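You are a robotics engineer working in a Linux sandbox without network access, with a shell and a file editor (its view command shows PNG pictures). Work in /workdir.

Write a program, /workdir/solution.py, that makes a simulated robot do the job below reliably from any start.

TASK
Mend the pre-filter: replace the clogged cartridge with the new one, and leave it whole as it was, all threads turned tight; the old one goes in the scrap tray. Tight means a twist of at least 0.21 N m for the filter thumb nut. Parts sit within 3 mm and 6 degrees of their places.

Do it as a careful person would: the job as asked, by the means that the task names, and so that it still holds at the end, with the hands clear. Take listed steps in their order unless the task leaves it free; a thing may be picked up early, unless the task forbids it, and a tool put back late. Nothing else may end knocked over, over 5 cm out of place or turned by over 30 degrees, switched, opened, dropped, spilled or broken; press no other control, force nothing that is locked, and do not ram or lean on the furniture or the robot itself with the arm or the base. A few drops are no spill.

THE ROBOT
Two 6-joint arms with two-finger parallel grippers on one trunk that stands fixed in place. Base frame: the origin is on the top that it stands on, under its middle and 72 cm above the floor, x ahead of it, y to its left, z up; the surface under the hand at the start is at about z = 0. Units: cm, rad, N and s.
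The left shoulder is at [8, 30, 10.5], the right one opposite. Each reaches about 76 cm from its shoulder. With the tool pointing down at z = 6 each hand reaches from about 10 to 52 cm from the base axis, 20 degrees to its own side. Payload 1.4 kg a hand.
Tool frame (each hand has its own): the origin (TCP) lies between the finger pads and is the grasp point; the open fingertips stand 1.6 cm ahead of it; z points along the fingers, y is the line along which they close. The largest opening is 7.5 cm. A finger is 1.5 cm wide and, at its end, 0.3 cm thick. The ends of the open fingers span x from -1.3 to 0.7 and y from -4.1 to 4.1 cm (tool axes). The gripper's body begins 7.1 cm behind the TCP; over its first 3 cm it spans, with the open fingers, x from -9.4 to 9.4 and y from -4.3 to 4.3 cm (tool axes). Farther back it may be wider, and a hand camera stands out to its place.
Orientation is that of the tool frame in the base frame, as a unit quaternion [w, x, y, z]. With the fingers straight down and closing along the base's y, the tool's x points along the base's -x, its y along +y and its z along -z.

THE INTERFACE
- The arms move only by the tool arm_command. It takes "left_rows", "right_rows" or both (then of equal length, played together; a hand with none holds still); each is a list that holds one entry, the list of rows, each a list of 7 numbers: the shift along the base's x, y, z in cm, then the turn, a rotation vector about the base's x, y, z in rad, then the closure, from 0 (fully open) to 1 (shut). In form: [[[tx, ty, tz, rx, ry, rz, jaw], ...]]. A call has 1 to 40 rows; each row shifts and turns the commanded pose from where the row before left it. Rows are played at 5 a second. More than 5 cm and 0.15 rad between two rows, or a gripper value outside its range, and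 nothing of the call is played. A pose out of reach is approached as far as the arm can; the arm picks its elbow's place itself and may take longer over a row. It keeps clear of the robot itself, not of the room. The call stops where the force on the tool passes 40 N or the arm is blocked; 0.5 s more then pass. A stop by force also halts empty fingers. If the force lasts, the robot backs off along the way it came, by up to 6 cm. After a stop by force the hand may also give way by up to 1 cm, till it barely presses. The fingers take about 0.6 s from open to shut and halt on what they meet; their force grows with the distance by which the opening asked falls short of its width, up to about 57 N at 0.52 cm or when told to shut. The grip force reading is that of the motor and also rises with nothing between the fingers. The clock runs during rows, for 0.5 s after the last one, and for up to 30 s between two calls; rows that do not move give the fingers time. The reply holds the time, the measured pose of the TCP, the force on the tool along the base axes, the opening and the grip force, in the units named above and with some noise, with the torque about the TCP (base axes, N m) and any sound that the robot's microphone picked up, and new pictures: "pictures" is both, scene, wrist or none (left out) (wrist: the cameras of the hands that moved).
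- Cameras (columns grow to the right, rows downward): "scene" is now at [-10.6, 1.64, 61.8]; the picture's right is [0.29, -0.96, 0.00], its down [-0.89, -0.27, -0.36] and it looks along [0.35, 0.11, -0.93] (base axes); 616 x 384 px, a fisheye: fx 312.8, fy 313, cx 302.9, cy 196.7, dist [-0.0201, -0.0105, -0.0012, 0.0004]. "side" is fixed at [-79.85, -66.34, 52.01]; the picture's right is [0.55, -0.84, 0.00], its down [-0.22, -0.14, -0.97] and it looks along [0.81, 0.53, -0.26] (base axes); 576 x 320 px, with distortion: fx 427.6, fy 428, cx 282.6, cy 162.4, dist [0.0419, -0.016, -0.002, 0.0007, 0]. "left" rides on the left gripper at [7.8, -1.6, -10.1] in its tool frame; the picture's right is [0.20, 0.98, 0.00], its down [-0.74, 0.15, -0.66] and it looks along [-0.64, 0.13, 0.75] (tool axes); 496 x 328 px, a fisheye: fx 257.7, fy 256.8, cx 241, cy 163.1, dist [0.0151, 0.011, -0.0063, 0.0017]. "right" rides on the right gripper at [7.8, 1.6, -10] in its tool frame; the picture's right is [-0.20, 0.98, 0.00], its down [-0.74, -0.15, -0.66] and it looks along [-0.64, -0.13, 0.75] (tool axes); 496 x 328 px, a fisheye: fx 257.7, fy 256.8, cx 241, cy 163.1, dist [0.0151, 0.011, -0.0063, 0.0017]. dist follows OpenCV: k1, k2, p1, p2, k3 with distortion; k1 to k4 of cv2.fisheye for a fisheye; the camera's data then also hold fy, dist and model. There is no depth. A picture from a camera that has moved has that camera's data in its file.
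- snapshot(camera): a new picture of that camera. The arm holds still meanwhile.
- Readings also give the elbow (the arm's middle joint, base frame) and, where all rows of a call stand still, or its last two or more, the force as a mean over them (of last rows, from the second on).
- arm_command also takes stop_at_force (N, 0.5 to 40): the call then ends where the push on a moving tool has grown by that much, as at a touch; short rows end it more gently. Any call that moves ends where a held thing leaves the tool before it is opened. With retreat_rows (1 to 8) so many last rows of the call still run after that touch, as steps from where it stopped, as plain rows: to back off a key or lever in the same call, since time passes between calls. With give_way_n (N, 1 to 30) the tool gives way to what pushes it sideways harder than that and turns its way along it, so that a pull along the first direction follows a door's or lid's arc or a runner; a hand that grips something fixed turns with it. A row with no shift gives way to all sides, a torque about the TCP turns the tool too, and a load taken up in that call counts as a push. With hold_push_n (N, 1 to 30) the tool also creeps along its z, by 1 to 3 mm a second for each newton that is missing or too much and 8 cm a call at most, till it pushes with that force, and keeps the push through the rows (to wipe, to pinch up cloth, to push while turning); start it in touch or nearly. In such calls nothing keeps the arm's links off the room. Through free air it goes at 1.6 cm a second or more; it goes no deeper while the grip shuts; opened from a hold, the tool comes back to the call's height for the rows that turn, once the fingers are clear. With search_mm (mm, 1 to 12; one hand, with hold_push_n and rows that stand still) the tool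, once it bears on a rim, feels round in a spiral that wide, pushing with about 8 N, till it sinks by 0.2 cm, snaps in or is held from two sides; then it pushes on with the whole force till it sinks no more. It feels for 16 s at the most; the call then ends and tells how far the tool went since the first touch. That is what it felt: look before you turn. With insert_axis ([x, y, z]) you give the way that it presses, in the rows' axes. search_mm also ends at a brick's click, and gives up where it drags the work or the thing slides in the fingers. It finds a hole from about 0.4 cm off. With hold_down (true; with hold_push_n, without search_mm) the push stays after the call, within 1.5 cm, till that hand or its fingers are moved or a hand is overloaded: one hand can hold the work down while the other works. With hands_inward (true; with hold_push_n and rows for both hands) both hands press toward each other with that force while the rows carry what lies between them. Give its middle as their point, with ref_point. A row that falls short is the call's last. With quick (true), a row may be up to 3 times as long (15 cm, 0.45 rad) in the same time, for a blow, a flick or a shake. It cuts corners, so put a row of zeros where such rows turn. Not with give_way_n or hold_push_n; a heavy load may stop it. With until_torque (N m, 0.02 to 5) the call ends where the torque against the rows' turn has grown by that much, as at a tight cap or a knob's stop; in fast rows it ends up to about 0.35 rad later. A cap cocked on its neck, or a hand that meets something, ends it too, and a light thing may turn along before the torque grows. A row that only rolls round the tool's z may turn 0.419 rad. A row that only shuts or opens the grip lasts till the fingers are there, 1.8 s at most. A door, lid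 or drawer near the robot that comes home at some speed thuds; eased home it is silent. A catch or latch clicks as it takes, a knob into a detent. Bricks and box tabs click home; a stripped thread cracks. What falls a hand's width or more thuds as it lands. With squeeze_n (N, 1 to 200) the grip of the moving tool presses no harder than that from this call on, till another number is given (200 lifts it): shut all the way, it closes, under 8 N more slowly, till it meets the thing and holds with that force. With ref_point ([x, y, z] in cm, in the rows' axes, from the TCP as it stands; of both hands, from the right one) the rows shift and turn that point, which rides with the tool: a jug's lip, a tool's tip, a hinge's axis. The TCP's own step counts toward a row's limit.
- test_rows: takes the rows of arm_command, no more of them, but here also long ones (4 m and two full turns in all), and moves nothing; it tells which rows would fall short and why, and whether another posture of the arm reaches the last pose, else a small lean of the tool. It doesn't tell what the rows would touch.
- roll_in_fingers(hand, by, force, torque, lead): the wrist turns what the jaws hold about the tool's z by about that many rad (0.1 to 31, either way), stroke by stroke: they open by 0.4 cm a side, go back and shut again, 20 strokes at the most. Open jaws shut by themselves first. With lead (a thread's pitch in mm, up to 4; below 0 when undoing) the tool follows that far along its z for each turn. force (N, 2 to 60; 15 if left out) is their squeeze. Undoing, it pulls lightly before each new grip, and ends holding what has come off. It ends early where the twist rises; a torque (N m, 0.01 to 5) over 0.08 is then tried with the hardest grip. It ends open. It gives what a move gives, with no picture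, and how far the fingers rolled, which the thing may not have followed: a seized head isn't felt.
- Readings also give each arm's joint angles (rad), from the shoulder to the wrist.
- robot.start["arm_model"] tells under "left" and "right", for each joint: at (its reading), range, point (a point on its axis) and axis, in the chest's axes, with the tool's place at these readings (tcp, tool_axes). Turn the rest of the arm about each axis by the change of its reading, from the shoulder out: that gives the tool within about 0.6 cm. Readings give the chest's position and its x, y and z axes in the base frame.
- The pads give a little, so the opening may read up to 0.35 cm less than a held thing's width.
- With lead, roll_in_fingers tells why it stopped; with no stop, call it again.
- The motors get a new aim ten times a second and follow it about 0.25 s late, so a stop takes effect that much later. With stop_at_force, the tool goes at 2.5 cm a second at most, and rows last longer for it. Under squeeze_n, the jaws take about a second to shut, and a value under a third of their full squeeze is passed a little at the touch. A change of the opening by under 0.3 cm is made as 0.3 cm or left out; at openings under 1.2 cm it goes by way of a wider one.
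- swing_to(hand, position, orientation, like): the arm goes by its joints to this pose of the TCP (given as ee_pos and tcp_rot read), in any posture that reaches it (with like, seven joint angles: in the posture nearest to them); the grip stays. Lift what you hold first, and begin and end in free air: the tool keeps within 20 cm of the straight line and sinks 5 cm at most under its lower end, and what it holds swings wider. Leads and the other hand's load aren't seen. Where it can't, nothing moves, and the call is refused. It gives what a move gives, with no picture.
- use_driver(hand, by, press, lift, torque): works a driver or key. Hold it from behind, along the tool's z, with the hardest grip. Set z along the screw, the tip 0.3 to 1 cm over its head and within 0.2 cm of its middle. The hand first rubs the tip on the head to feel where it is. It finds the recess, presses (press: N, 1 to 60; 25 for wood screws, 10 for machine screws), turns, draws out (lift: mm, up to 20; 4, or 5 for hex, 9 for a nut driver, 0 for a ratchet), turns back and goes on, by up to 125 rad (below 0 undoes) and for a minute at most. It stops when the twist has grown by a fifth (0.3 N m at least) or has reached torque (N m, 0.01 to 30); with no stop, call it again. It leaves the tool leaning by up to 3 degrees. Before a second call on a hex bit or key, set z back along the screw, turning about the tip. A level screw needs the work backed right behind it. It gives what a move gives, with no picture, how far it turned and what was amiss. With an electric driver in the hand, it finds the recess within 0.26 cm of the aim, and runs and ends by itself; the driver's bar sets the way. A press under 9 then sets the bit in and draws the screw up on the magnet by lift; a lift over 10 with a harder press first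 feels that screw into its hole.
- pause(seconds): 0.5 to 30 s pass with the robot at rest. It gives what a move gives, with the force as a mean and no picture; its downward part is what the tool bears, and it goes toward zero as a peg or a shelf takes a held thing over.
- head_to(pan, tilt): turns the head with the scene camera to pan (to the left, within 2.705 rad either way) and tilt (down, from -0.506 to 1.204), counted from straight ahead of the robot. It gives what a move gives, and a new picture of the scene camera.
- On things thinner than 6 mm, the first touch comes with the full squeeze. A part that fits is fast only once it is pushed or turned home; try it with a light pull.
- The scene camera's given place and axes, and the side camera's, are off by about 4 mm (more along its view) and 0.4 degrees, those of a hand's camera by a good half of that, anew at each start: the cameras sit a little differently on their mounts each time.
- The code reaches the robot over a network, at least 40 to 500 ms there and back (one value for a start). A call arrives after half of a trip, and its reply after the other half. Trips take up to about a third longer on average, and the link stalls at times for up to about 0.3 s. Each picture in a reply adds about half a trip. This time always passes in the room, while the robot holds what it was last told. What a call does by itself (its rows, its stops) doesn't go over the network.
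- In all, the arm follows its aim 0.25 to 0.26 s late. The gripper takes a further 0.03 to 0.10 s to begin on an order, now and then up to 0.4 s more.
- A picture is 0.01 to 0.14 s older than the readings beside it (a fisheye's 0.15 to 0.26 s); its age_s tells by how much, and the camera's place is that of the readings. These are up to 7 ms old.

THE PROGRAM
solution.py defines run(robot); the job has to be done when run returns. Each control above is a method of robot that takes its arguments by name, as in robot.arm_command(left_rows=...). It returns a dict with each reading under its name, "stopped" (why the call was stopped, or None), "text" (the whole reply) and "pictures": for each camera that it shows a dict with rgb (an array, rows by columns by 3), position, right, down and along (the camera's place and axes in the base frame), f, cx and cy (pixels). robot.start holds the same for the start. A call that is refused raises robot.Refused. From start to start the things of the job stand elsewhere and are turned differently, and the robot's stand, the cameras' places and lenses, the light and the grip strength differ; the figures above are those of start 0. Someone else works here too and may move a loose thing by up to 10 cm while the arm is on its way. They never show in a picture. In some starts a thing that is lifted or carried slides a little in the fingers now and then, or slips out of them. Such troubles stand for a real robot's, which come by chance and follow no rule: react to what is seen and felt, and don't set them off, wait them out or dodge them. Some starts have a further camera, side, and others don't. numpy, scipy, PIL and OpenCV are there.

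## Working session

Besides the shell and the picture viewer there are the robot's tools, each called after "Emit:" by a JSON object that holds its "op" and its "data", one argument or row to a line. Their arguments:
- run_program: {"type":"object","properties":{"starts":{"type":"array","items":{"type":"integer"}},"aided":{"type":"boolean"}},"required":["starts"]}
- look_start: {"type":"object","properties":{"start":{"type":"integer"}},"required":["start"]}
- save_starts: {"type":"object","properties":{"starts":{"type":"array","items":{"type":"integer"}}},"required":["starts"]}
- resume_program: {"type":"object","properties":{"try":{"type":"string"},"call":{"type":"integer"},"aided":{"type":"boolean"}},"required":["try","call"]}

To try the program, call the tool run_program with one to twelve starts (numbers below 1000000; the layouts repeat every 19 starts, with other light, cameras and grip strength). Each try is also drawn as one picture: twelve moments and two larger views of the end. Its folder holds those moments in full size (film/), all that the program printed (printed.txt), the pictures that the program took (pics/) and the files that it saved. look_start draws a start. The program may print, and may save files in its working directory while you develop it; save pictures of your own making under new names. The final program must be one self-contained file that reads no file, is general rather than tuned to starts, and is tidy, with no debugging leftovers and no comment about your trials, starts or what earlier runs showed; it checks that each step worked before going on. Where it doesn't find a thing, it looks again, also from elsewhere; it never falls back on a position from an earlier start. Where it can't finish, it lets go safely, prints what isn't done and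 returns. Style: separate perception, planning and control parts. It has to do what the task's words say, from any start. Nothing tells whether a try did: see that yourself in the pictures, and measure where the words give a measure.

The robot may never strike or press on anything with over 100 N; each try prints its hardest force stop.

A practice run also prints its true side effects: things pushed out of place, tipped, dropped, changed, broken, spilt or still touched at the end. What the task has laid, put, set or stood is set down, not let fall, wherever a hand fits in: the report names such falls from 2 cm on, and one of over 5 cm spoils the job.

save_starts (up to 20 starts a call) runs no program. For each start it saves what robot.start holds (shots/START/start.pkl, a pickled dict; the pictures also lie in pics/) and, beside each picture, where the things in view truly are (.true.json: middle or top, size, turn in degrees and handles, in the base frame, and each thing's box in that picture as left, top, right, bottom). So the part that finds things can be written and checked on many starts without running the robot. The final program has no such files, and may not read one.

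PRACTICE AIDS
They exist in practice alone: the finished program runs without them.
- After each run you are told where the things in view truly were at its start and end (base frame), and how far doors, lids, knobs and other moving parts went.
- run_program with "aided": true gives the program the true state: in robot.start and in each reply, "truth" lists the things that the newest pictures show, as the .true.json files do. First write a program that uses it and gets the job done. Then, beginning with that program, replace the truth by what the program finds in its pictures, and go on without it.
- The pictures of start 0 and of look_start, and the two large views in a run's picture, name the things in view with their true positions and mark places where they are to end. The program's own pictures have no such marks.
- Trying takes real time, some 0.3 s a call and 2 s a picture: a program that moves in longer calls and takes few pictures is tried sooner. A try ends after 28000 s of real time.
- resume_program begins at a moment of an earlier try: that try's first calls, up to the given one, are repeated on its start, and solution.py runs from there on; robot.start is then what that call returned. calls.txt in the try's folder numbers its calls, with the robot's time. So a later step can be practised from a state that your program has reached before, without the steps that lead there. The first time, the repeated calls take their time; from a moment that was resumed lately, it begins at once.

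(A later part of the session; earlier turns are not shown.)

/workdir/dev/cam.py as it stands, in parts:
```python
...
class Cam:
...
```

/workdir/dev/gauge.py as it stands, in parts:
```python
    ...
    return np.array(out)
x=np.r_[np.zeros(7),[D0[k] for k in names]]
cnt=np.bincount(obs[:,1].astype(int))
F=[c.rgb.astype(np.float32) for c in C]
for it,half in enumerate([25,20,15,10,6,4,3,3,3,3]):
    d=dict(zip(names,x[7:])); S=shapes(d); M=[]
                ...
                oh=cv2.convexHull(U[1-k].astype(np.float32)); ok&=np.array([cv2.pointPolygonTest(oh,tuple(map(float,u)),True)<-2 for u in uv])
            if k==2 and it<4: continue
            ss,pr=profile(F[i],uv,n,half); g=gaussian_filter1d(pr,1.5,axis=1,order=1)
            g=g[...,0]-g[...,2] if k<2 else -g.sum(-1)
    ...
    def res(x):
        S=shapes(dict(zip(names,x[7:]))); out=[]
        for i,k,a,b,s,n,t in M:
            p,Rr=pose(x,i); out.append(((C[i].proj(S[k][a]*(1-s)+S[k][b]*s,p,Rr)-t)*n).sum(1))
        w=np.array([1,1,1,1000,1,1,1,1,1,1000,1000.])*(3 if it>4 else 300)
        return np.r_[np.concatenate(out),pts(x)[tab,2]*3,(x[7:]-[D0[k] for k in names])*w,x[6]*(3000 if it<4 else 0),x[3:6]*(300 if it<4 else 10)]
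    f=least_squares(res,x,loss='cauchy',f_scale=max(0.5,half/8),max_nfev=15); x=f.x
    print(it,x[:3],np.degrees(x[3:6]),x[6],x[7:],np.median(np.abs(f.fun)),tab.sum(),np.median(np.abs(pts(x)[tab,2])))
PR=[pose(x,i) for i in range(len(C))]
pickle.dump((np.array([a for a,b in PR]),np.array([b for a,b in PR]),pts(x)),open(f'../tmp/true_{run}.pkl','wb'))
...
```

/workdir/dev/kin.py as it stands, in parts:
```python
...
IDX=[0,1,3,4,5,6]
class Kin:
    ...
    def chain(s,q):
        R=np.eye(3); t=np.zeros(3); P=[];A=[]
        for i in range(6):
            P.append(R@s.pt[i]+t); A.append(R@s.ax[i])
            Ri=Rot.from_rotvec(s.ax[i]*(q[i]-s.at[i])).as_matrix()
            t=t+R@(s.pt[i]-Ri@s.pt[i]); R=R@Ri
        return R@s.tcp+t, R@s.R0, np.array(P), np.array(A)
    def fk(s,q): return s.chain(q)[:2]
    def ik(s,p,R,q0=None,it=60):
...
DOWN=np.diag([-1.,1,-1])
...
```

View /workdir/tmp/a.png

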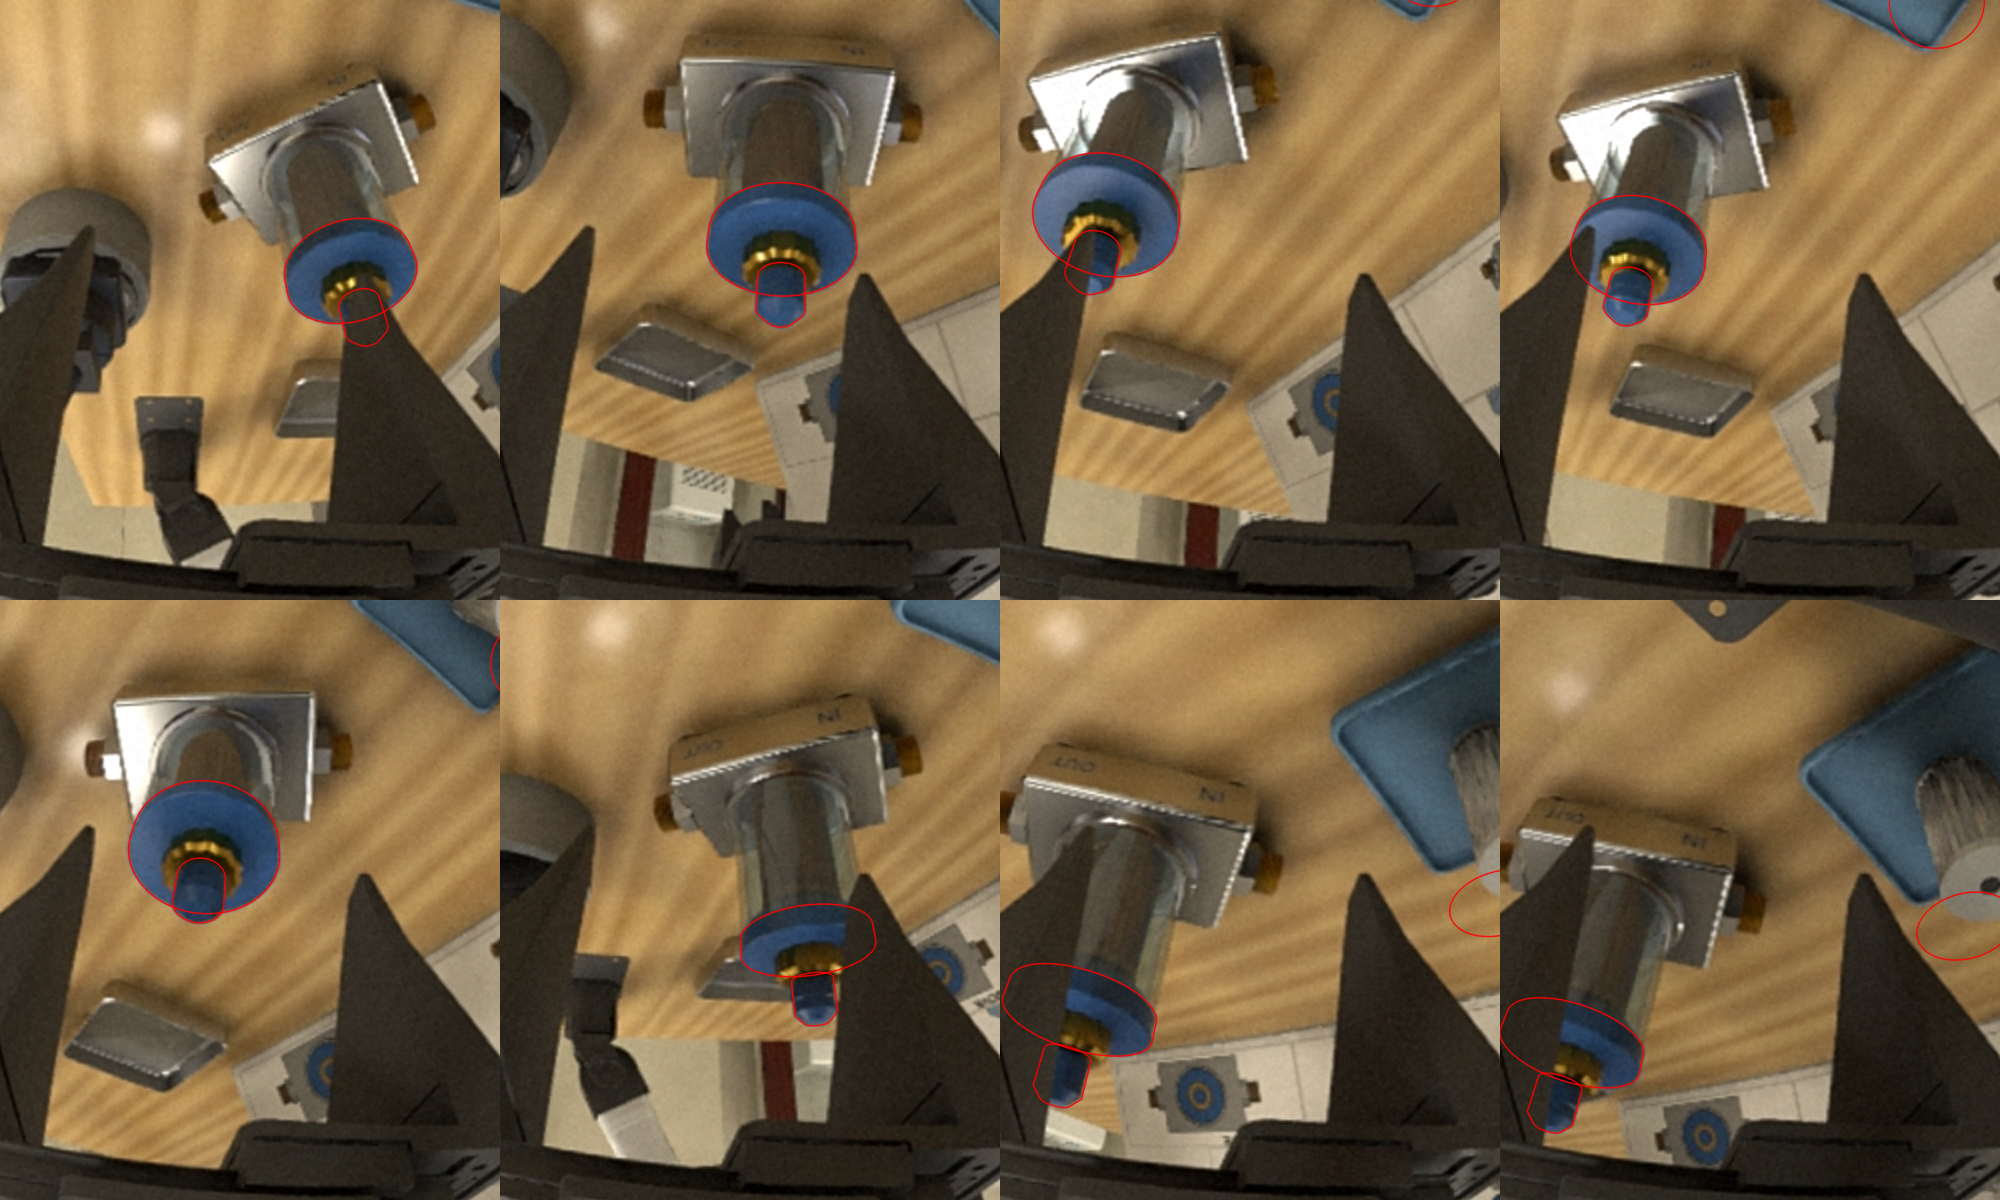

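```bash
cd /workdir/dev && python3 - <<'EOF'
s=open('gauge.py').read()
s=s.replace("cf=2.75","cf=3.5")
s=s.replace("x[6]*(3000 if it<4 else 0),x[3:6]*(300 if it<4 else 10)]","x[6]*(3000 if it<4 else 0),x[3:6]*(300 if it<4 else 10)]\n    def res2(y):\n        z=x.copy(); z[free]=y; return res(z)\n    free=np.arange(3) if it<2 else np.arange(5) if it<4 else np.arange(7) if it<8 else np.arange(len(x))")
s=s.replace("f=least_squares(res,x,loss='cauchy',f_scale=max(0.5,half/8),max_nfev=15); x=f.x","f=least_squares(res2,x[free],loss='cauchy',f_scale=max(0.5,half/8),max_nfev=15); x[free]=f.x")
s=s.replace("if k==2 and it<4: continue","if k==2 and it<4: continue\n            if k==2: half=[15,10,6,4,3,3,3,3][it-4]")
s=s.replace("[25,20,15,10,6,4,3,3,3,3]","[25,20,15,10,6,4,3,3,3,3,3,3]")
s=s.replace("x=np.r_[np.zeros(7),","x=np.r_[np.zeros(6),0.015,")
open('gauge.py','w').write(s)
EOF
for s in 17 2 0; do python3 gauge.py 003_start$s | tail -5; done
```

```text
7 [ 4.604 -3.356 -0.582] [ 7.554  9.223 -0.413] -0.027669637726098113 [ 2.9  3.5 10.2 11.1  0.9 13.7  0.5 14.1  1.8 20.5 30. ] 1.9749807901861263 31 0.2465444520995923
8 [ 4.64  -3.349 -0.518] [ 7.618  9.107 -0.548] -0.02325518614191645 [ 2.958  3.5   10.294 11.1    0.867 13.612  0.447 14.178  1.712 20.5   30.   ] 1.1460169713627306 30 0.15185058397203455
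9 [ 4.729 -3.448 -0.513] [ 7.854  9.374 -0.52 ] -0.025141197136725718 [ 2.974  3.5   10.316 11.1    0.858 13.497  0.261 14.248  1.681 20.5   30.   ] 1.1703491714531862 28 0.14019855321165664
10 [ 4.666 -3.43  -0.509] [ 7.849  9.166 -0.501] -0.023044546822061716 [ 2.969  3.5   10.216 11.1    0.882 13.39   0.175 14.26   1.679 20.5   30.   ] 1.4272035097113691 28 0.11657123701428107
11 [ 4.716 -3.522 -0.547] [ 7.977  9.308 -0.432] -0.026819167285766176 [ 2.973  3.5   10.197 11.1    0.86  13.555  0.287 14.187  1.68  20.5   30.   ] 1.2468256916551432 25 0.1146727365983361
7 [-0.223  0.872 -0.211] [ 0.634 -2.006 -0.674] 0.02537181524303956 [ 2.9  3.5 10.2 11.1  0.9 13.7  0.5 14.1  1.8 20.5 30. ] 0.23102475269599024 17 0.15730451214241353
8 [-0.186  0.536 -0.187] [ 1.188 -1.736 -0.131] 0.014620136323522511 [ 2.857  3.5   10.229 11.1    0.861 13.721  0.446 14.14   1.816 20.5   30.   ] 0.173830833668005 17 0.23144360886218085
9 [-0.182  0.533 -0.184] [ 1.197 -1.72  -0.13 ] 0.01457375095660504 [ 2.857  3.5   10.229 11.1    0.86  13.724  0.444 14.14   1.817 20.5   30.   ] 0.17288784349577507 19 0.23625193463166388
10 [-0.183  0.533 -0.185] [ 1.198 -1.721 -0.13 ] 0.014599695931487047 [ 2.857  3.5   10.229 11.1    0.86  13.724  0.443 14.14   1.817 20.5   30.   ] 0.17194888967890745 19 0.2347156431035277
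11 [-0.182  0.533 -0.184] [ 1.197 -1.719 -0.13 ] 0.014591625424816831 [ 2.857  3.5   10.229 11.1    0.86  13.724  0.443 14.141  1.817 20.5   30.   ] 0.17062274571854996 19 0.23624073916145064
7 [0.253 1.549 0.258] [1.192 1.775 0.693] 0.019737216383719766 [ 2.9  3.5 10.2 11.1  0.9 13.7  0.5 14.1  1.8 19.8 23.6] 0.2643522457418612 31 0.26724236324408435
8 [0.305 1.282 0.373] [1.823 2.079 0.965] 0.015037352319597085 [ 2.865  3.5   10.248 11.1    0.873 13.727  0.472 14.147  1.815 19.8   23.6  ] 0.15875725543710945 33 0.1739670142104029
9 [0.307 1.279 0.375] [1.831 2.084 0.965] 0.015043865050369419 [ 2.866  3.5   10.249 11.1    0.873 13.728  0.474 14.146  1.816 19.8   23.6  ] 0.1543979142771651 34 0.1856158518838677
10 [0.307 1.279 0.375] [1.831 2.085 0.965] 0.015044527533609832 [ 2.866  3.5   10.249 11.1    0.873 13.728  0.474 14.146  1.816 19.8   23.6  ] 0.15387986503026957 34 0.1855756218562688
11 [0.307 1.279 0.375] [1.831 2.085 0.965] 0.015042851377634883 [ 2.866  3.5   10.249 11.1    0.873 13.728  0.474 14.147  1.816 19.8   23.6  ] 0.15362999058110915 34 0.18561250337542423
```

View /workdir/tmp/a.png

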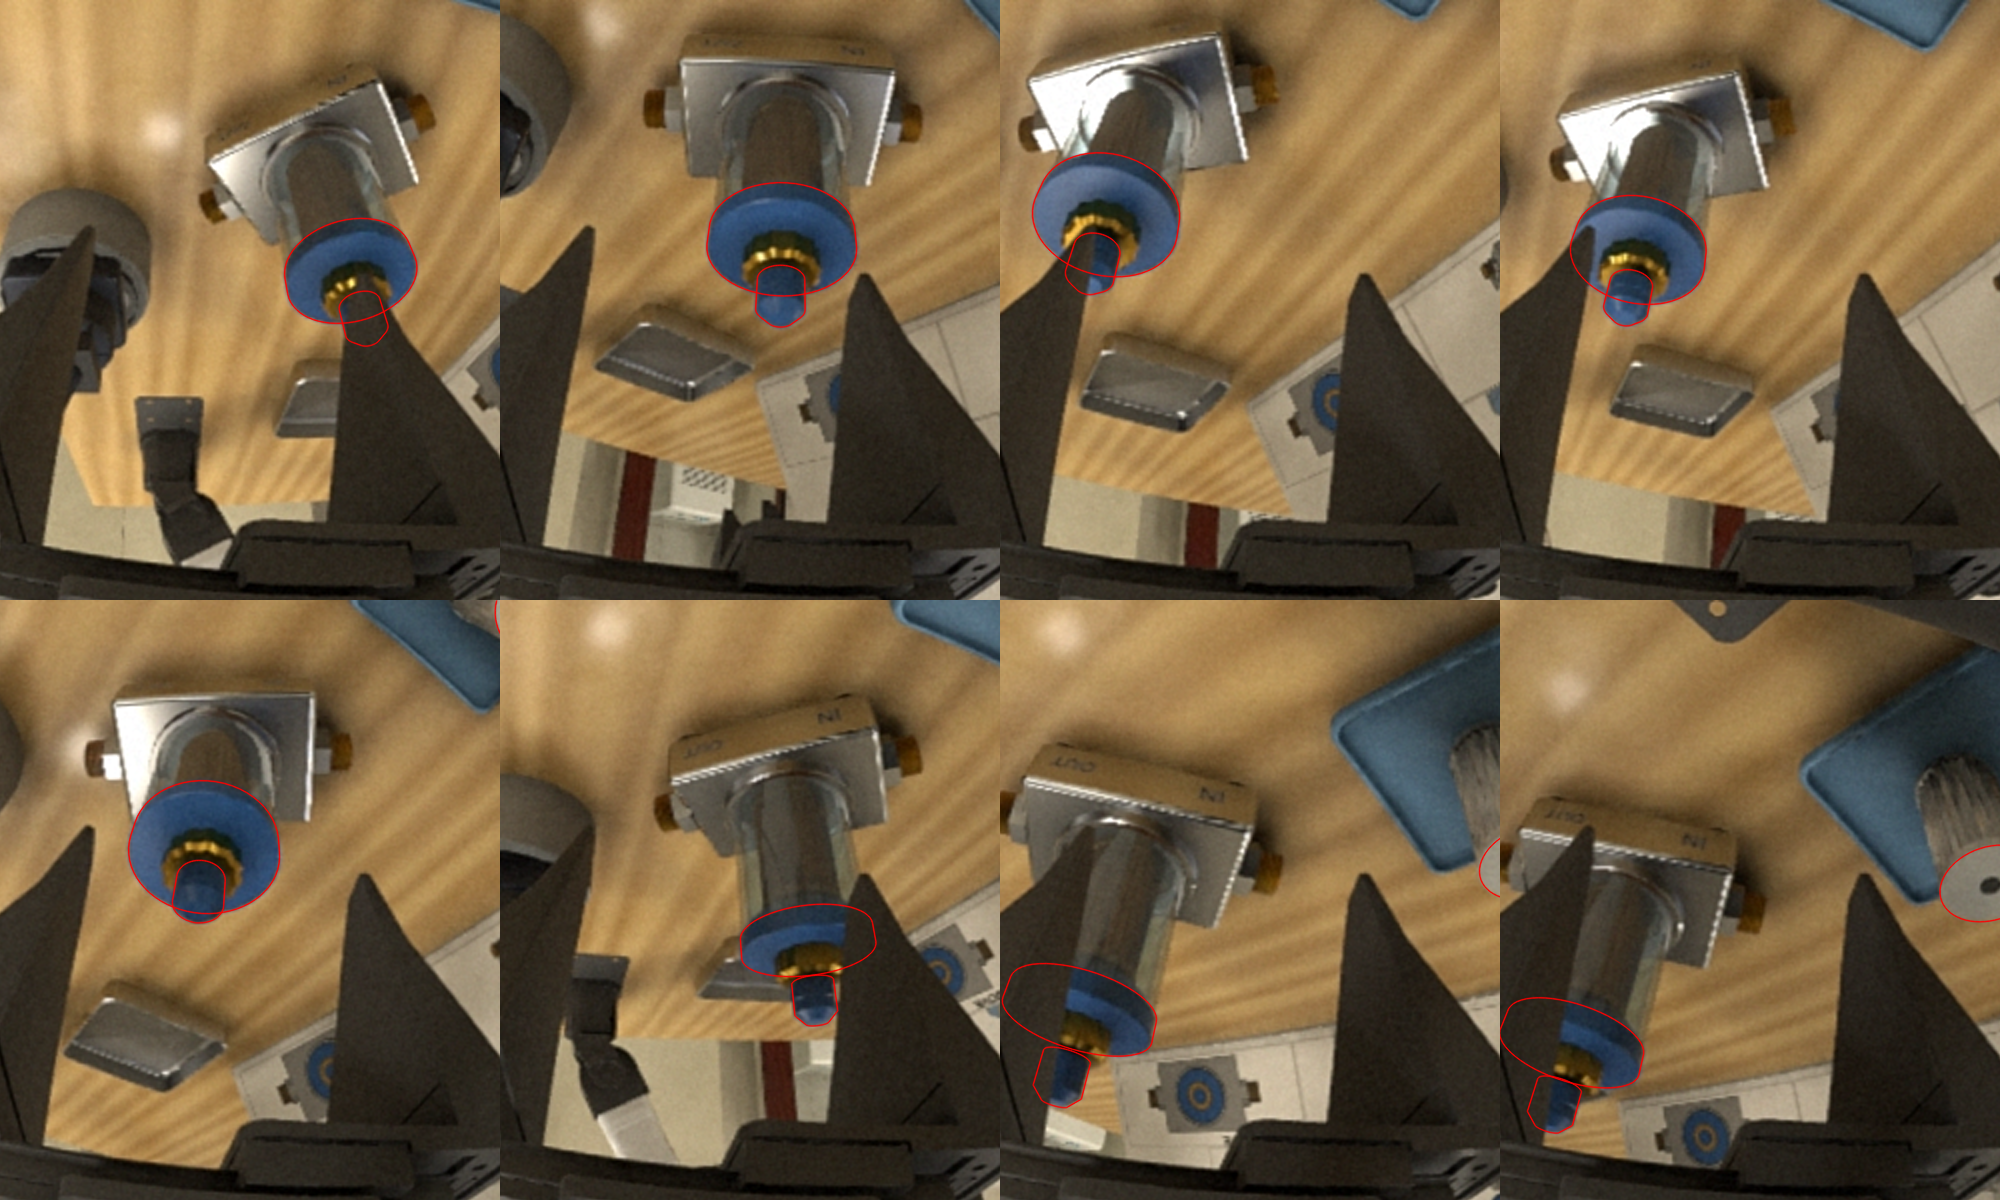

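```bash
cd /workdir/dev && cat > em2.py <<'EOF'
from cam import *
from kin import *
import pickle,sys
from scipy.optimize import least_squares
np.set_printoptions(linewidth=200,suppress=True,precision=2)
run=sys.argv[1]
log=pickle.load(open(f'../runs/{run}/log.pkl','rb')); s=log[0]; k=Kin(s['arm_model']['left'],np.array(s['chest position']))
V,X,obs,mask=pickle.load(open(f'../tmp/sfm_{run}.pkl','rb')); P,R,X=pickle.load(open(f'../tmp/true_{run}.pkl','rb'))
C=[Cam(r['pictures']['left']) for r in V]
Q=np.array([r['left_joint angles'] for r in V])[:,IDX]
QC=np.array([k.ik(*r['cmd'],q)[0] for r,q in zip(V,Q)]); E=QC-Q; E-=np.median(E,0)
CH=[k.chain(q) for q in Q]
if len(sys.argv)>2:
  for i,c in enumerate(C):
    w=Rot.from_matrix(R[i]@c.R.T).as_rotvec(); t=P[i]+R[i]@c.R.T@(CH[i][0]-c.pos)-CH[i][0]
    if i<16 or i>22: print(Q[i],'tcp err',t,'rot',np.degrees(w),'in tool',np.degrees(w@CH[i][1]))
def model(x,i):
    dq=x[:6]+x[12:18]*E[i]
    p,Rr,PP,A=CH[i]
    p2,R2=k.fk(Q[i]+dq); D=R2@Rr.T
    pc=p2+D@(C[i].pos-p)+R2@x[6:9]+x[18:21]; Rc=Rot.from_rotvec(R2@x[9:12]).as_matrix()@D@C[i].R
    Rg=Rot.from_rotvec(x[21:24]).as_matrix()
    return Rg@(pc-P.mean(0))+P.mean(0),Rg@Rc
def res(x,g,show=False):
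    out=[]
    for i in range(len(C)):
        pc,Rc=model(x,i)
        w=Rot.from_matrix(R[i]@Rc.T).as_rotvec(); dt=P[i]-pc+np.cross(w,CH[i][0]-pc)
        out.append(np.r_[dt*10,np.degrees(w)*4])
    if show: return np.array(out)
    return np.r_[np.ravel(out),x[:6]/0.2,x[6:9]/0.5,x[9:12]/0.02,x[12:18]*0.1,x[18:21]*g[0],x[21:]*g[1]]
for g in [(1e3,1e4),(.1,1e4),(.1,1)]:
    f=least_squares(res,np.zeros(24),args=(g,),loss='soft_l1'); x=f.x; r=res(x,g,True)
    print(g,'rms mm',np.sqrt((r[:,:3]**2).mean(0)),'deg',np.sqrt((r[:,3:]**2).mean(0))/4); print('  dq',np.degrees(x[:6]),'mount',x[6:9],np.degrees(x[9:12]),'E',x[12:18],'glob',x[18:21],np.degrees(x[21:]))
EOF
python3 em2.py 003_start0 1; python3 em2.py 003_start2
```

```text
[ 1.2  -0.27  1.67  1.44  1.57 -0.  ] tcp err [ 0.02  1.78 -0.21] rot [1.99 2.41 1.04] in tool [ 1.14  2.72 -1.45]
[ 1.62 -0.39  1.93  1.36  1.69 -0.1 ] tcp err [ 0.59  1.98 -0.35] rot [3.42 1.52 1.22] in tool [ 1.7   3.34 -1.19]
[ 0.85 -0.34  1.87  1.36  1.5   0.39] tcp err [-0.37  1.34  0.1 ] rot [0.81 2.92 0.65] in tool [ 0.4   2.82 -1.21]
[ 1.4  -0.39  1.95  1.22  1.66  0.2 ] tcp err [ 0.24  1.93 -0.42] rot [2.67 2.25 0.87] in tool [ 0.69  3.34 -1.17]
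[ 1.44 -0.31  1.88  1.44  1.62  0.07] tcp err [ 0.41  1.79 -0.09] rot [2.56 1.62 1.56] in tool [ 0.85  2.89 -1.59]
[ 1.04 -0.26  1.84  1.31  1.55 -0.33] tcp err [-0.12  1.58 -0.15] rot [1.6  2.85 1.11] in tool [ 2.16  2.19 -1.56]
[ 1.01 -0.43  1.93  1.32  1.51  0.07] tcp err [-0.12  1.52 -0.13] rot [1.39 2.51 0.33] in tool [ 1.06  2.54 -0.88]
[ 1.23 -0.23  1.79  1.36  1.57  0.27] tcp err [ 0.15  1.71 -0.11] rot [1.95 2.39 1.  ] in tool [ 0.56  2.91 -1.33]
[ 1.05 -0.34  1.88  1.35  1.52 -0.38] tcp err [-0.13  1.56 -0.07] rot [1.57 2.88 1.26] in tool [ 2.24  2.02 -1.79]
[ 1.19 -0.13  1.76  1.47  1.57  0.67] tcp err [-0.02  1.51 -0.08] rot [1.52 1.7  1.27] in tool [-0.51  2.2  -1.31]
[ 0.95 -0.23  1.84  1.41  1.53  0.32] tcp err [-0.21  1.37  0.2 ] rot [1.34 2.85 1.56] in tool [ 0.4   2.96 -1.86]
[ 1.22 -0.34  1.9   1.4   1.56 -0.26] tcp err [ 0.18  1.65 -0.05] rot [1.95 2.59 1.79] in tool [ 2.05  2.24 -2.11]
[ 1.5  -0.21  1.81  1.46  1.58 -0.27] tcp err [ 0.51  1.75 -0.13] rot [2.68 1.67 1.6 ] in tool [ 2.03  2.37 -1.68]
[ 1.4  -0.29  1.82  1.42  1.6  -0.49] tcp err [ 0.24  1.84 -0.18] rot [2.67 2.27 1.2 ] in tool [ 2.78  2.01 -1.41]
[ 1.31 -0.44  1.93  1.23  1.61 -0.33] tcp err [ 0.15  1.87 -0.52] rot [2.61 2.19 0.1 ] in tool [ 2.2   2.54 -0.54]
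[ 1.22 -0.15  1.76  1.41  1.58 -0.01] tcp err [0.13 1.63 0.04] rot [2.11 2.22 1.09] in tool [ 1.25  2.75 -1.21]
[ 1.2  -0.32  1.89  1.45  1.57 -0.  ] tcp err [0.09 1.6  0.03] rot [1.94 2.26 1.27] in tool [ 1.26  2.62 -1.43]
[ 1.22 -0.41  2.18  1.24  1.58 -0.08] tcp err [0.15 1.77 0.1 ] rot [2.21 2.78 1.51] in tool [ 1.87  2.9  -1.72]
[ 1.66 -0.68  2.24  1.14  1.8   0.1 ] tcp err [ 0.54  2.04 -0.68] rot [3.36 1.5  0.26] in tool [ 1.16  3.49 -0.23]
[ 1.06 -0.57  2.31  1.1   1.55  0.12] tcp err [-0.04  1.5  -0.17] rot [1.48 2.38 0.72] in tool [ 0.78  2.55 -1.13]
[ 1.45 -0.52  2.2   1.2   1.63 -0.09] tcp err [ 0.41  1.9  -0.32] rot [2.66 2.11 1.32] in tool [ 1.63  2.85 -1.58]
[ 1.08 -0.69  2.4   1.06  1.49  0.17] tcp err [-0.04  1.61 -0.32] rot [1.72 2.53 0.47] in tool [ 0.7   2.78 -1.17]
[ 0.91 -0.73  2.32  1.16  1.42  0.  ] tcp err [-0.18  1.31 -0.3 ] rot [0.7  2.91 0.82] in tool [ 1.41  2.09 -1.82]
[ 1.02 -0.54  2.29  1.19  1.53  0.03] tcp err [-0.06  1.41 -0.07] rot [0.89 2.96 1.11] in tool [ 1.73  2.29 -1.59]
[ 1.45 -0.65  2.24  1.24  1.63  0.15] tcp err [ 0.29  1.84 -0.31] rot [2.69 2.15 0.69] in tool [ 1.06  3.18 -1.05]
[ 1.22 -0.34  1.94  1.44  1.58  0.01] tcp err [0.09 1.46 0.01] rot [1.69 2.04 1.36] in tool [ 1.16  2.31 -1.47]
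(1000.0, 10000.0) rms mm [1.26 1.77 1.09] deg [0.22 0.24 0.16]
  dq [-2.29 -0.26  0.82  2.37 -1.04 -1.19] mount [ 0.19  0.23 -0.21] [ 0.66 -0.14 -0.31] E [-0.34 -0.05 -0.02 -0.13 -0.3  -0.43] glob [ 0.  0. -0.] [ 0. -0. -0.]
(0.1, 10000.0) rms mm [0.59 0.55 0.92] deg [0.25 0.15 0.16]
  dq [-0.53 -0.13 -0.53  3.49 -1.32  0.81] mount [ 0.12  0.01 -0.44] [ 0.13 -0.09 -0.03] E [-0.28 -0.08 -0.03 -0.15 -0.21 -0.42] glob [ 0.88  0.39 -0.79] [ 0. -0.  0.]
(0.1, 1) rms mm [0.54 0.48 0.58] deg [0.12 0.14 0.11]
  dq [-0.2   0.56 -0.6   3.64 -2.43  0.58] mount [ 0.19  0.1  -0.34] [ 0.11 -0.18 -0.13] E [-0.3  -0.07 -0.03 -0.18 -0.35 -0.39] glob [ 0.88  0.46 -0.68] [-0.25 -1.25  0.63]
(1000.0, 10000.0) rms mm [0.6  0.44 0.86] deg [0.23 0.11 0.16]
  dq [ 0.33 -0.49  1.49 -0.7   1.76 -0.16] mount [ 0.29 -0.08 -0.38] [-0.39  0.02  0.05] E [-0.42 -0.06 -0.02 -0.1  -0.09 -0.35] glob [ 0.  0. -0.] [ 0. -0. -0.]
(0.1, 10000.0) rms mm [0.55 0.35 0.83] deg [0.25 0.11 0.16]
  dq [ 0.54 -0.52  1.12 -0.28  1.73  0.05] mount [ 0.28 -0.1  -0.48] [-0.46  0.    0.06] E [-0.4  -0.07 -0.03 -0.1  -0.09 -0.36] glob [ 0.12 -0.01 -0.27] [ 0. -0. -0.]
(0.1, 1) rms mm [0.35 0.32 0.4 ] deg [0.07 0.08 0.08]
  dq [ 0.01  0.41  0.88  0.01  0.57 -0.12] mount [ 0.36 -0.   -0.36] [-0.43 -0.08 -0.03] E [-0.39 -0.04 -0.02 -0.13 -0.23 -0.33] glob [-0.02  0.07 -0.17] [-0.25 -1.47 -0.21]
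```

```bash
cd /workdir/dev && cat > lib.py <<'EOF'
import numpy as np, pickle, time, os
from scipy.spatial.transform import Rotation as Rot
from kin import Kin, IDX, DOWN
from cam import q2R
np.set_printoptions(linewidth=200,suppress=True,precision=2)
def rv(w): return Rot.from_rotvec(w).as_matrix()
def lg(R): return Rot.from_matrix(R).as_rotvec()
def tool(yaw,pitch=0,roll=0): return rv([0,0,yaw])@rv([0,-pitch,0])@DOWN@rv([0,0,roll])
FR=np.array([7,11,17,11,8,9])*1e-3
BL=np.array([2.8,.6,.6,1.7,2,3.5])*1e-3
class Arm:
    def __init__(s,robot,side,log):
        st=robot.start; s.robot=robot; s.side=side; s.log=log
        s.k=Kin(st['arm_model'][side],np.array(st['chest position']))
        s.x=np.zeros(17); s.b=np.zeros(6); s.q=np.array(st[side+'_joint angles'])[IDX]; s.r=st
        s.cmd=s.k.fk(s.q); s.jaw=0.; s.sg=np.zeros(6); s.qd=s.q.copy()
    def __getstate__(s): return {k:v for k,v in s.__dict__.items() if k not in('robot','log')}
    def true(s,q):
        p,R=s.k.fk(q+np.r_[0,s.x[6:11]]); G=rv(s.x[3:6]); o=s.k.pt[0]
        return G@(p-o)+o+s.x[:3],G@R
    def pose(s): return s.true(s.q-s.b)
    def ik(s,p,R,q0):
        G=rv(s.x[3:6]); o=s.k.pt[0]; d=np.r_[0,s.x[6:11]]
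        q,e,m=s.k.ik(G.T@(p-o-s.x[:3])+o,G.T@R,q0+d); return q-d
    def take(s,r,what=''):
        q=np.array(r[s.side+'_joint angles'])[IDX]; s.b=np.clip(s.b+q-s.q,-BL,BL); s.q=q; s.r=r
        r['b']=s.b.copy(); r['side']=s.side; r['what']=what; r['cmd']=s.cmd; r['pose']=s.pose(); s.log.append(r)
        return r
    def show(s,goal=None):
        r=s.r; p,R=s.pose(); d=s.side
        e='' if goal is None else f'err {(p-goal[0])*10} {np.degrees(lg(R@goal[1].T))}'
        print(f"#{len(s.log)-1} t={r['time']} {r['what']} p {p} {e} F {r[d+'_contact_force']} T {r[d+'_ft_torque']} w {r[d+'_grip_width']} gf {r[d+'_grip_force']}",r['stopped'] or '')
    def send(s,poses,jaw=None,still=0,what='',pic=None,**kw):
        if jaw is not None: s.jaw=jaw
        rows=[]; p0,R0=s.cmd
        for p,R in poses:
            rows.append([*(p-p0),*lg(R@R0.T),s.jaw]); p0,R0=p,R
        rows+=[[0,0,0,0,0,0,s.jaw]]*still
        if pic: kw['pictures']=pic
        r=s.robot.arm_command(**{s.side+'_rows':[[[float(x) for x in a] for a in rows]]},**kw)
        s.cmd=(p0,R0); s.take(r,what)
        if r['stopped'] or 'hold_push_n' in kw or 'give_way_n' in kw: s.resync()
        return r
    def resync(s):
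        s.cmd=s.k.fk(s.q); s.qd=s.q.copy(); s.sg[:]=0
    def go(s,p,R,v=2.5,w=0.12,ff=1.0,quiet=False,**kw):
        p=np.array(p,float); p0,R0=s.pose(); d=p-p0; a=lg(R@R0.T)
        n=int(max(1,np.ceil(np.linalg.norm(d)/v),np.ceil(np.linalg.norm(a)/w)))
        ts=list(np.arange(1,n+1)/n)
        if n>1 or np.linalg.norm(d)>0.8: ts=ts[:-1]+[1-0.35/n,1-0.1/n,1]
        q=s.q-s.b; poses=[]
        for t in ts:
            qn=s.ik(p0+t*d,rv(t*a)@R0,q); s.sg=np.where(np.abs(qn-q)>0.001,np.sign(qn-q),s.sg); q=qn
            poses.append(s.k.fk(q+s.sg*(FR*ff+BL)))
        m=np.minimum(q-s.k.rng[:,0],s.k.rng[:,1]-q)
        if m.min()<0.02: print('  near limit',m)
        r=s.send(poses,**kw); r['goal']=(p,R); r['qerr']=(s.q-s.b-q)*1000
        if not quiet: s.show((p,R))
        return r
    def grip(s,width,what='grip',**kw):
        r=s.send([],jaw=float(np.clip(1-width/7.5,0,1)),still=kw.pop('still',1),what=what,**kw); s.show(); return r
    def call(s,name,**kw):
        r=getattr(s.robot,name)(**kw); s.take(r,name); s.show(); return r
def extra(r):
    keys=[k for k in r if k not in('text','pictures')]
    return [l for l in r['text'].split('\n') if not l.startswith(('left_','right_','chest','head pan','time'))]
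def truth(r,names=None):
    for x in r.get('truth',[]):
        if 'centre' in x and any(k in x['name'] for k in (names or ('filter','cartridge','cap'))) and 'leaflet' not in x['name']: print('     ',x['name'],x['centre'],'yaw',x.get('yaw'),'tilt',x.get('tilt'),x.get('foot_top_z'))
EOF
cat > em3.py <<'EOF'
from lib import *
from cam import *
import sys
from scipy.optimize import least_squares
run=sys.argv[1]
log=pickle.load(open(f'../runs/{run}/log.pkl','rb'))
class Rb: start=log[0]
A=Arm(Rb,'left',[])
for r in log[1:]: A.take(r)
V=[r for r in log[1:] if 'left' in r.get('pictures',{})]; P,R,X=pickle.load(open(f'../tmp/true_{run}.pkl','rb'))
Q=np.array([r['left_joint angles'] for r in V])[:,IDX]; B=np.array([r['b'] for r in V]); C=[Cam(r['pictures']['left']) for r in V]
mp=np.mean([(c.pos-A.k.fk(q)[0])@A.k.fk(q)[1] for c,q in zip(C,Q)],0); mR=Rot.from_matrix([A.k.fk(q)[1].T@c.R for c,q in zip(C,Q)]).mean().as_matrix()
print(mp,lg(mR)*1000)
def res(x,show=False):
    A.x=x[:17]; out=[]
    for i in range(len(V)):
        p,Rr=A.true(Q[i]-B[i]*x[17:23]); pc=p+Rr@(mp+x[11:14]); Rc=Rr@rv(x[14:17])@mR
        w=lg(R[i]@Rc.T); out.append(np.r_[(P[i]-pc+np.cross(w,p-pc))*10,np.degrees(w)*4])
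    if show: return np.array(out)
    return np.r_[np.ravel(out),x[:3]/2,x[3:11]/0.1,x[11:14]/0.5,x[14:17]/0.01,(x[17:]-1)*0.3]
x=least_squares(res,np.zeros(23),loss='soft_l1').x; r=res(x,True)
print('rms',r.std(0)/[1,1,1,4,4,4]); print(x[:3],np.degrees(x[3:6]),np.degrees(x[6:11]),x[11:14],np.degrees(x[14:17]),x[17:])
np.save(f'cal_{run[4:]}.npy',x[:17])
EOF
python3 em3.py 003_start0; python3 em3.py 003_start2
cd /workdir; cat > solution.py <<'EOF'
import sys; sys.path.insert(0,'/workdir/dev')
from lib import *
def run(robot):
    log=[robot.start]; t0=time.time()
    A=Arm(robot,'left',log); A.x=np.load('/workdir/dev/cal_start0.npy')
    try:
        o=np.array([14.1,8.5,0]); az=np.arctan2(o[1]-30,o[0]-6); Z=np.array([0,0,1.]); R=tool(az)
        A.go([30,29.5,20],tool(0,0.4))
        A.go(o+20*Z,tool(az,0.3))
        for z in (16.5,15.5,14.3):
            r=A.go(o+z*Z,R,jaw=0.5); print(r['qerr'])
            r=A.go(o+z*Z,R); print(r['qerr'])
        r=A.send([],still=2,pic='wrist')
        r=A.grip(0,squeeze_n=25,pic='wrist'); truth(r); print(extra(r))
        for z in (14.6,15,15.5,16,16.5):
            r=A.go(o+z*Z,R,v=0.3,still=2,pic='wrist' if z in(15,16.5) else None); print(extra(r),r.get('left_mean force')); truth(r,['cap','base'])
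        s=np.array([28,14,0.]); a2=np.arctan2(s[1]-30,s[0]-6)
        A.go(s+14*Z,tool(a2),pic='wrist',still=1)
        A.go(s+3*Z,tool(a2),pic='wrist',still=1)
        r=A.go(s+1.2*Z,tool(a2),v=0.2,stop_at_force=5); print(extra(r))
        r=A.send([],still=3,pic='wrist'); A.show(); truth(r)
        A.grip(4)
        r=A.go(s+6*Z,tool(a2),pic='wrist',still=1); truth(r)
        A.go(s+16*Z,tool(a2))
        A.go(o+16*Z,R,jaw=0.35,pic='wrist',still=1)
        r=A.go(o+12.95*Z,R); print(r['qerr'])
        r=A.go(o+12.95*Z,R,pic='wrist',still=1); print(r['qerr'])
        r=A.grip(0,squeeze_n=30,pic='wrist'); truth(r)
        for i in range(3):
            r=A.call('roll_in_fingers',hand='left',by=-6.0,force=30,lead=-1.0); print(extra(r))
            r=robot.snapshot(camera='left'); log.append(r); truth(r)
    finally:
        pickle.dump(log,open('log.pkl','wb')); print('real',time.time()-t0)
EOF
```

```text
[  7.84  -1.68 -10.03] [-598.9  -488.44 1302.54]
rms [0.45 0.5  0.57 0.14 0.16 0.16]
[ 1.07  0.4  -0.78] [-0.1  -1.07  0.79] [ 0.33 -0.51  3.44 -2.4   0.63] [ 0.15  0.19 -0.43] [ 0.06 -0.07 -0.06] [0.79 0.9  0.5  1.17 1.27 1.02]
[  7.79  -1.62 -10.04] [-598.21 -488.11 1304.12]
rms [0.32 0.37 0.45 0.09 0.09 0.09]
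[ 0.45 -0.01 -0.32] [-0.16 -1.33 -0.29] [ 0.35  0.74  0.15  0.69 -0.1 ] [ 0.38 -0.   -0.37] [-0.35 -0.13 -0.01] [0.85 0.96 0.37 0.73 1.29 0.91]
```

Emit:
{"op": "run_program", "data": {
  "starts": [0],
  "aided": true
}}

```text
start 0: the program ran to its end; ended at 196 s after 32 calls; force stops 0; side effects: filter cover is still touched; picture: runs/004_start0/film.png
truly, at the start (base frame, cm): water filter base middle [14.1, 8.5, 6.6], turned -145.0 degrees; new cartridge middle [19.8, 23.6, 3.5], turned -91.0 degrees; filter barrel middle [14.1, 8.5, 6.6], turned -145.0 degrees; filter cover middle [14.1, 8.5, 10.3], turned -145.0 degrees; filter thumb nut middle [14.1, 8.5, 11.7], turned -145.0 degrees; rod cap middle [14.1, 8.5, 13.3], turned -145.0 degrees; clogged cartridge middle [14.1, 8.5, 6.0], turned -145.0 degrees; scrap tray top [22.9, -19.2, 0.4], turned -92.0 degrees; scrap tray middle [22.9, -19.2, 1.3], turned -92.0 degrees; blue cartridge tray middle [19.8, 23.6, 1.1], turned -91.0 degrees; water filter leaflet middle [45.7, -0.5, 13.3], turned -99.0 degrees; flat batteries drawer middle [67.7, 18.8, 30.4], slid to 0.0 (shut 0.0, open 9.0); massager frame middle [22.5, -34.0, -16.2], turned -90.0 degrees; toothbrush station base middle [20.5, 23.0, -18.0], turned -90.0 degrees; spare pegs drawer middle [67.7, 9.6, 30.4], slid to 0.0 (shut 0.0, open 9.0); odds and ends drawer middle [67.7, -8.8, 30.4], slid to 0.0 (shut 0.0, open 9.0)
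truly, at the end (base frame, cm): water filter base middle [14.1, 8.1, 6.6], turned -140.0 degrees; new cartridge middle [19.8, 23.6, 3.5], turned -91.0 degrees; filter barrel middle [14.1, 8.1, 6.6], turned -141.0 degrees; filter cover middle [14.1, 8.1, 10.4], turned -162.0 degrees; filter thumb nut middle [14.1, 8.1, 12.0], turned 149.0 degrees; rod cap middle [27.7, 14.1, 0.9], turned -111.0 degrees; clogged cartridge middle [14.1, 8.1, 6.0], turned -140.0 degrees; scrap tray top [22.9, -19.2, 0.4], turned -92.0 degrees; blue cartridge tray middle [19.8, 23.6, 1.1], turned -91.0 degrees; scrap tray middle [22.9, -19.2, 1.3], turned -92.0 degrees; water filter leaflet middle [45.7, -0.5, 13.3], turned -99.0 degrees; lantern base middle [21.5, -7.0, -17.8], turned -90.0 degrees; toothbrush station base middle [20.5, 23.0, -18.0], turned -90.0 degrees; massager frame middle [22.5, -34.0, -16.2], turned -90.0 degrees; odds and ends drawer middle [67.7, -8.8, 30.4], slid to 0.0 (shut 0.0, open 9.0); rechargeable battery middle [66.3, -10.5, 38.1], turned 90.0 degrees
truly, parts that move: flat batteries drawer slides from 0 (shut) to 90 (open) mm: 0 at the start, 0 to 0 on the way, 0 at the end; spare pegs drawer slides from 0 (shut) to 90 (open) mm: 0 at the start, 0 to 0 on the way, 0 at the end; odds and ends drawer slides from 0 (shut) to 90 (open) mm: 0 at the start, 0 to 0 on the way, 0 at the end
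arrel [14.1, 8.5, 6.6] yaw -145.0 tilt 0 [3.0, 10.2]
      filter cover [14.1, 8.5, 10.3] yaw -145.0 tilt 0 [9.6, 11.1]
      filter thumb nut [14.1, 8.5, 11.7] yaw -145.0 tilt 0 [11.1, 12.3]
      rod cap [27.7, 14.1, 0.9] yaw -111.0 tilt 0 [0.0, 1.7]
      clogged cartridge [14.1, 8.5, 6.0] yaw -145.0 tilt 0 [3.0, 9.0]
      blue cartridge tray [19.8, 23.6, 1.1] yaw -91.0 tilt 0 [0.0, 2.1]
#27 t=105.0 roll_in_fingers p [14.21  8.92 12.73]  F [-0.5, 0.7, -0.3] T [-0.01, -0.02, 0.01] w 4.42 gf 0.0 
['fingers rolled: -6.004', 'strokes: 6']
      water filter base [14.1, 8.4, 6.6] yaw -144.0 tilt 0 [0.0, 13.1]
      new cartridge [19.8, 23.6, 3.5] yaw -91.0 tilt 0 [0.5, 6.5]
      filter barrel [14.1, 8.4, 6.6] yaw -144.0 tilt 0 [3.0, 10.2]
      filter cover [14.0, 8.4, 10.4] yaw -143.0 tilt 0 [9.6, 11.1]
      filter thumb nut [14.1, 8.4, 11.8] yaw -160.0 tilt 0 [11.2, 12.4]
      rod cap [27.7, 14.1, 0.9] yaw -111.0 tilt 0 [0.0, 1.7]
      clogged cartridge [14.1, 8.4, 6.0] yaw -144.0 tilt 0 [3.0, 9.0]
      blue cartridge tray [19.8, 23.6, 1.1] yaw -91.0 tilt 0 [0.0, 2.1]
#29 t=156.3 roll_in_fingers p [14.33  8.47 12.7 ]  F [-0.4, 0.6, 0.4] T [0.03, 0.02, -0.02] w 4.23 gf 0.1 
['fingers rolled: -6.004', 'strokes: 5']
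      water filter base [14.1, 8.2, 6.6] yaw -142.0 tilt 0 [0.0, 13.1]
      new cartridge [19.8, 23.6, 3.5] yaw -91.0 tilt 0 [0.5, 6.5]
      filter barrel [14.1, 8.2, 6.6] yaw -142.0 tilt 0 [3.0, 10.2]
      filter cover [14.1, 8.3, 10.4] yaw -147.0 tilt 0 [9.6, 11.1]
      filter thumb nut [14.1, 8.2, 11.9] yaw 175.0 tilt 0 [11.3, 12.5]
      rod cap [27.7, 14.1, 0.9] yaw -111.0 tilt 0 [0.0, 1.7]
      clogged cartridge [14.1, 8.2, 6.0] yaw -142.0 tilt 0 [3.0, 9.0]
      blue cartridge tray [19.8, 23.6, 1.1] yaw -91.0 tilt 0 [0.0, 2.1]
#31 t=195.8 roll_in_fingers p [14.55  8.06 12.71]  F [0.4, -0.8, 0.3] T [-0.01, 0.08, 0.05] w 4.21 gf 0.0 
['fingers rolled: -6.004', 'strokes: 4']
      water filter base [14.1, 8.1, 6.6] yaw -140.0 tilt 0 [0.0, 13.1]
      new cartridge [19.8, 23.6, 3.5] yaw -91.0 tilt 0 [0.5, 6.5]
      filter barrel [14.1, 8.1, 6.6] yaw -141.0 tilt 0 [3.0, 10.2]
      filter cover [14.1, 8.1, 10.4] yaw -162.0 tilt 0 [9.6, 11.1]
      filter thumb nut [14.1, 8.1, 12.0] yaw 149.0 tilt 0 [11.4, 12.6]
      rod cap [27.7, 14.1, 0.9] yaw -111.0 tilt 0 [0.0, 1.7]
      clogged cartridge [14.1, 8.1, 6.0] yaw -140.0 tilt 0 [3.0, 9.0]
      blue cartridge tray [19.8, 23.6, 1.1] yaw -91.0 tilt 0 [0.0, 2.1]
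real 538.3649652004242
```

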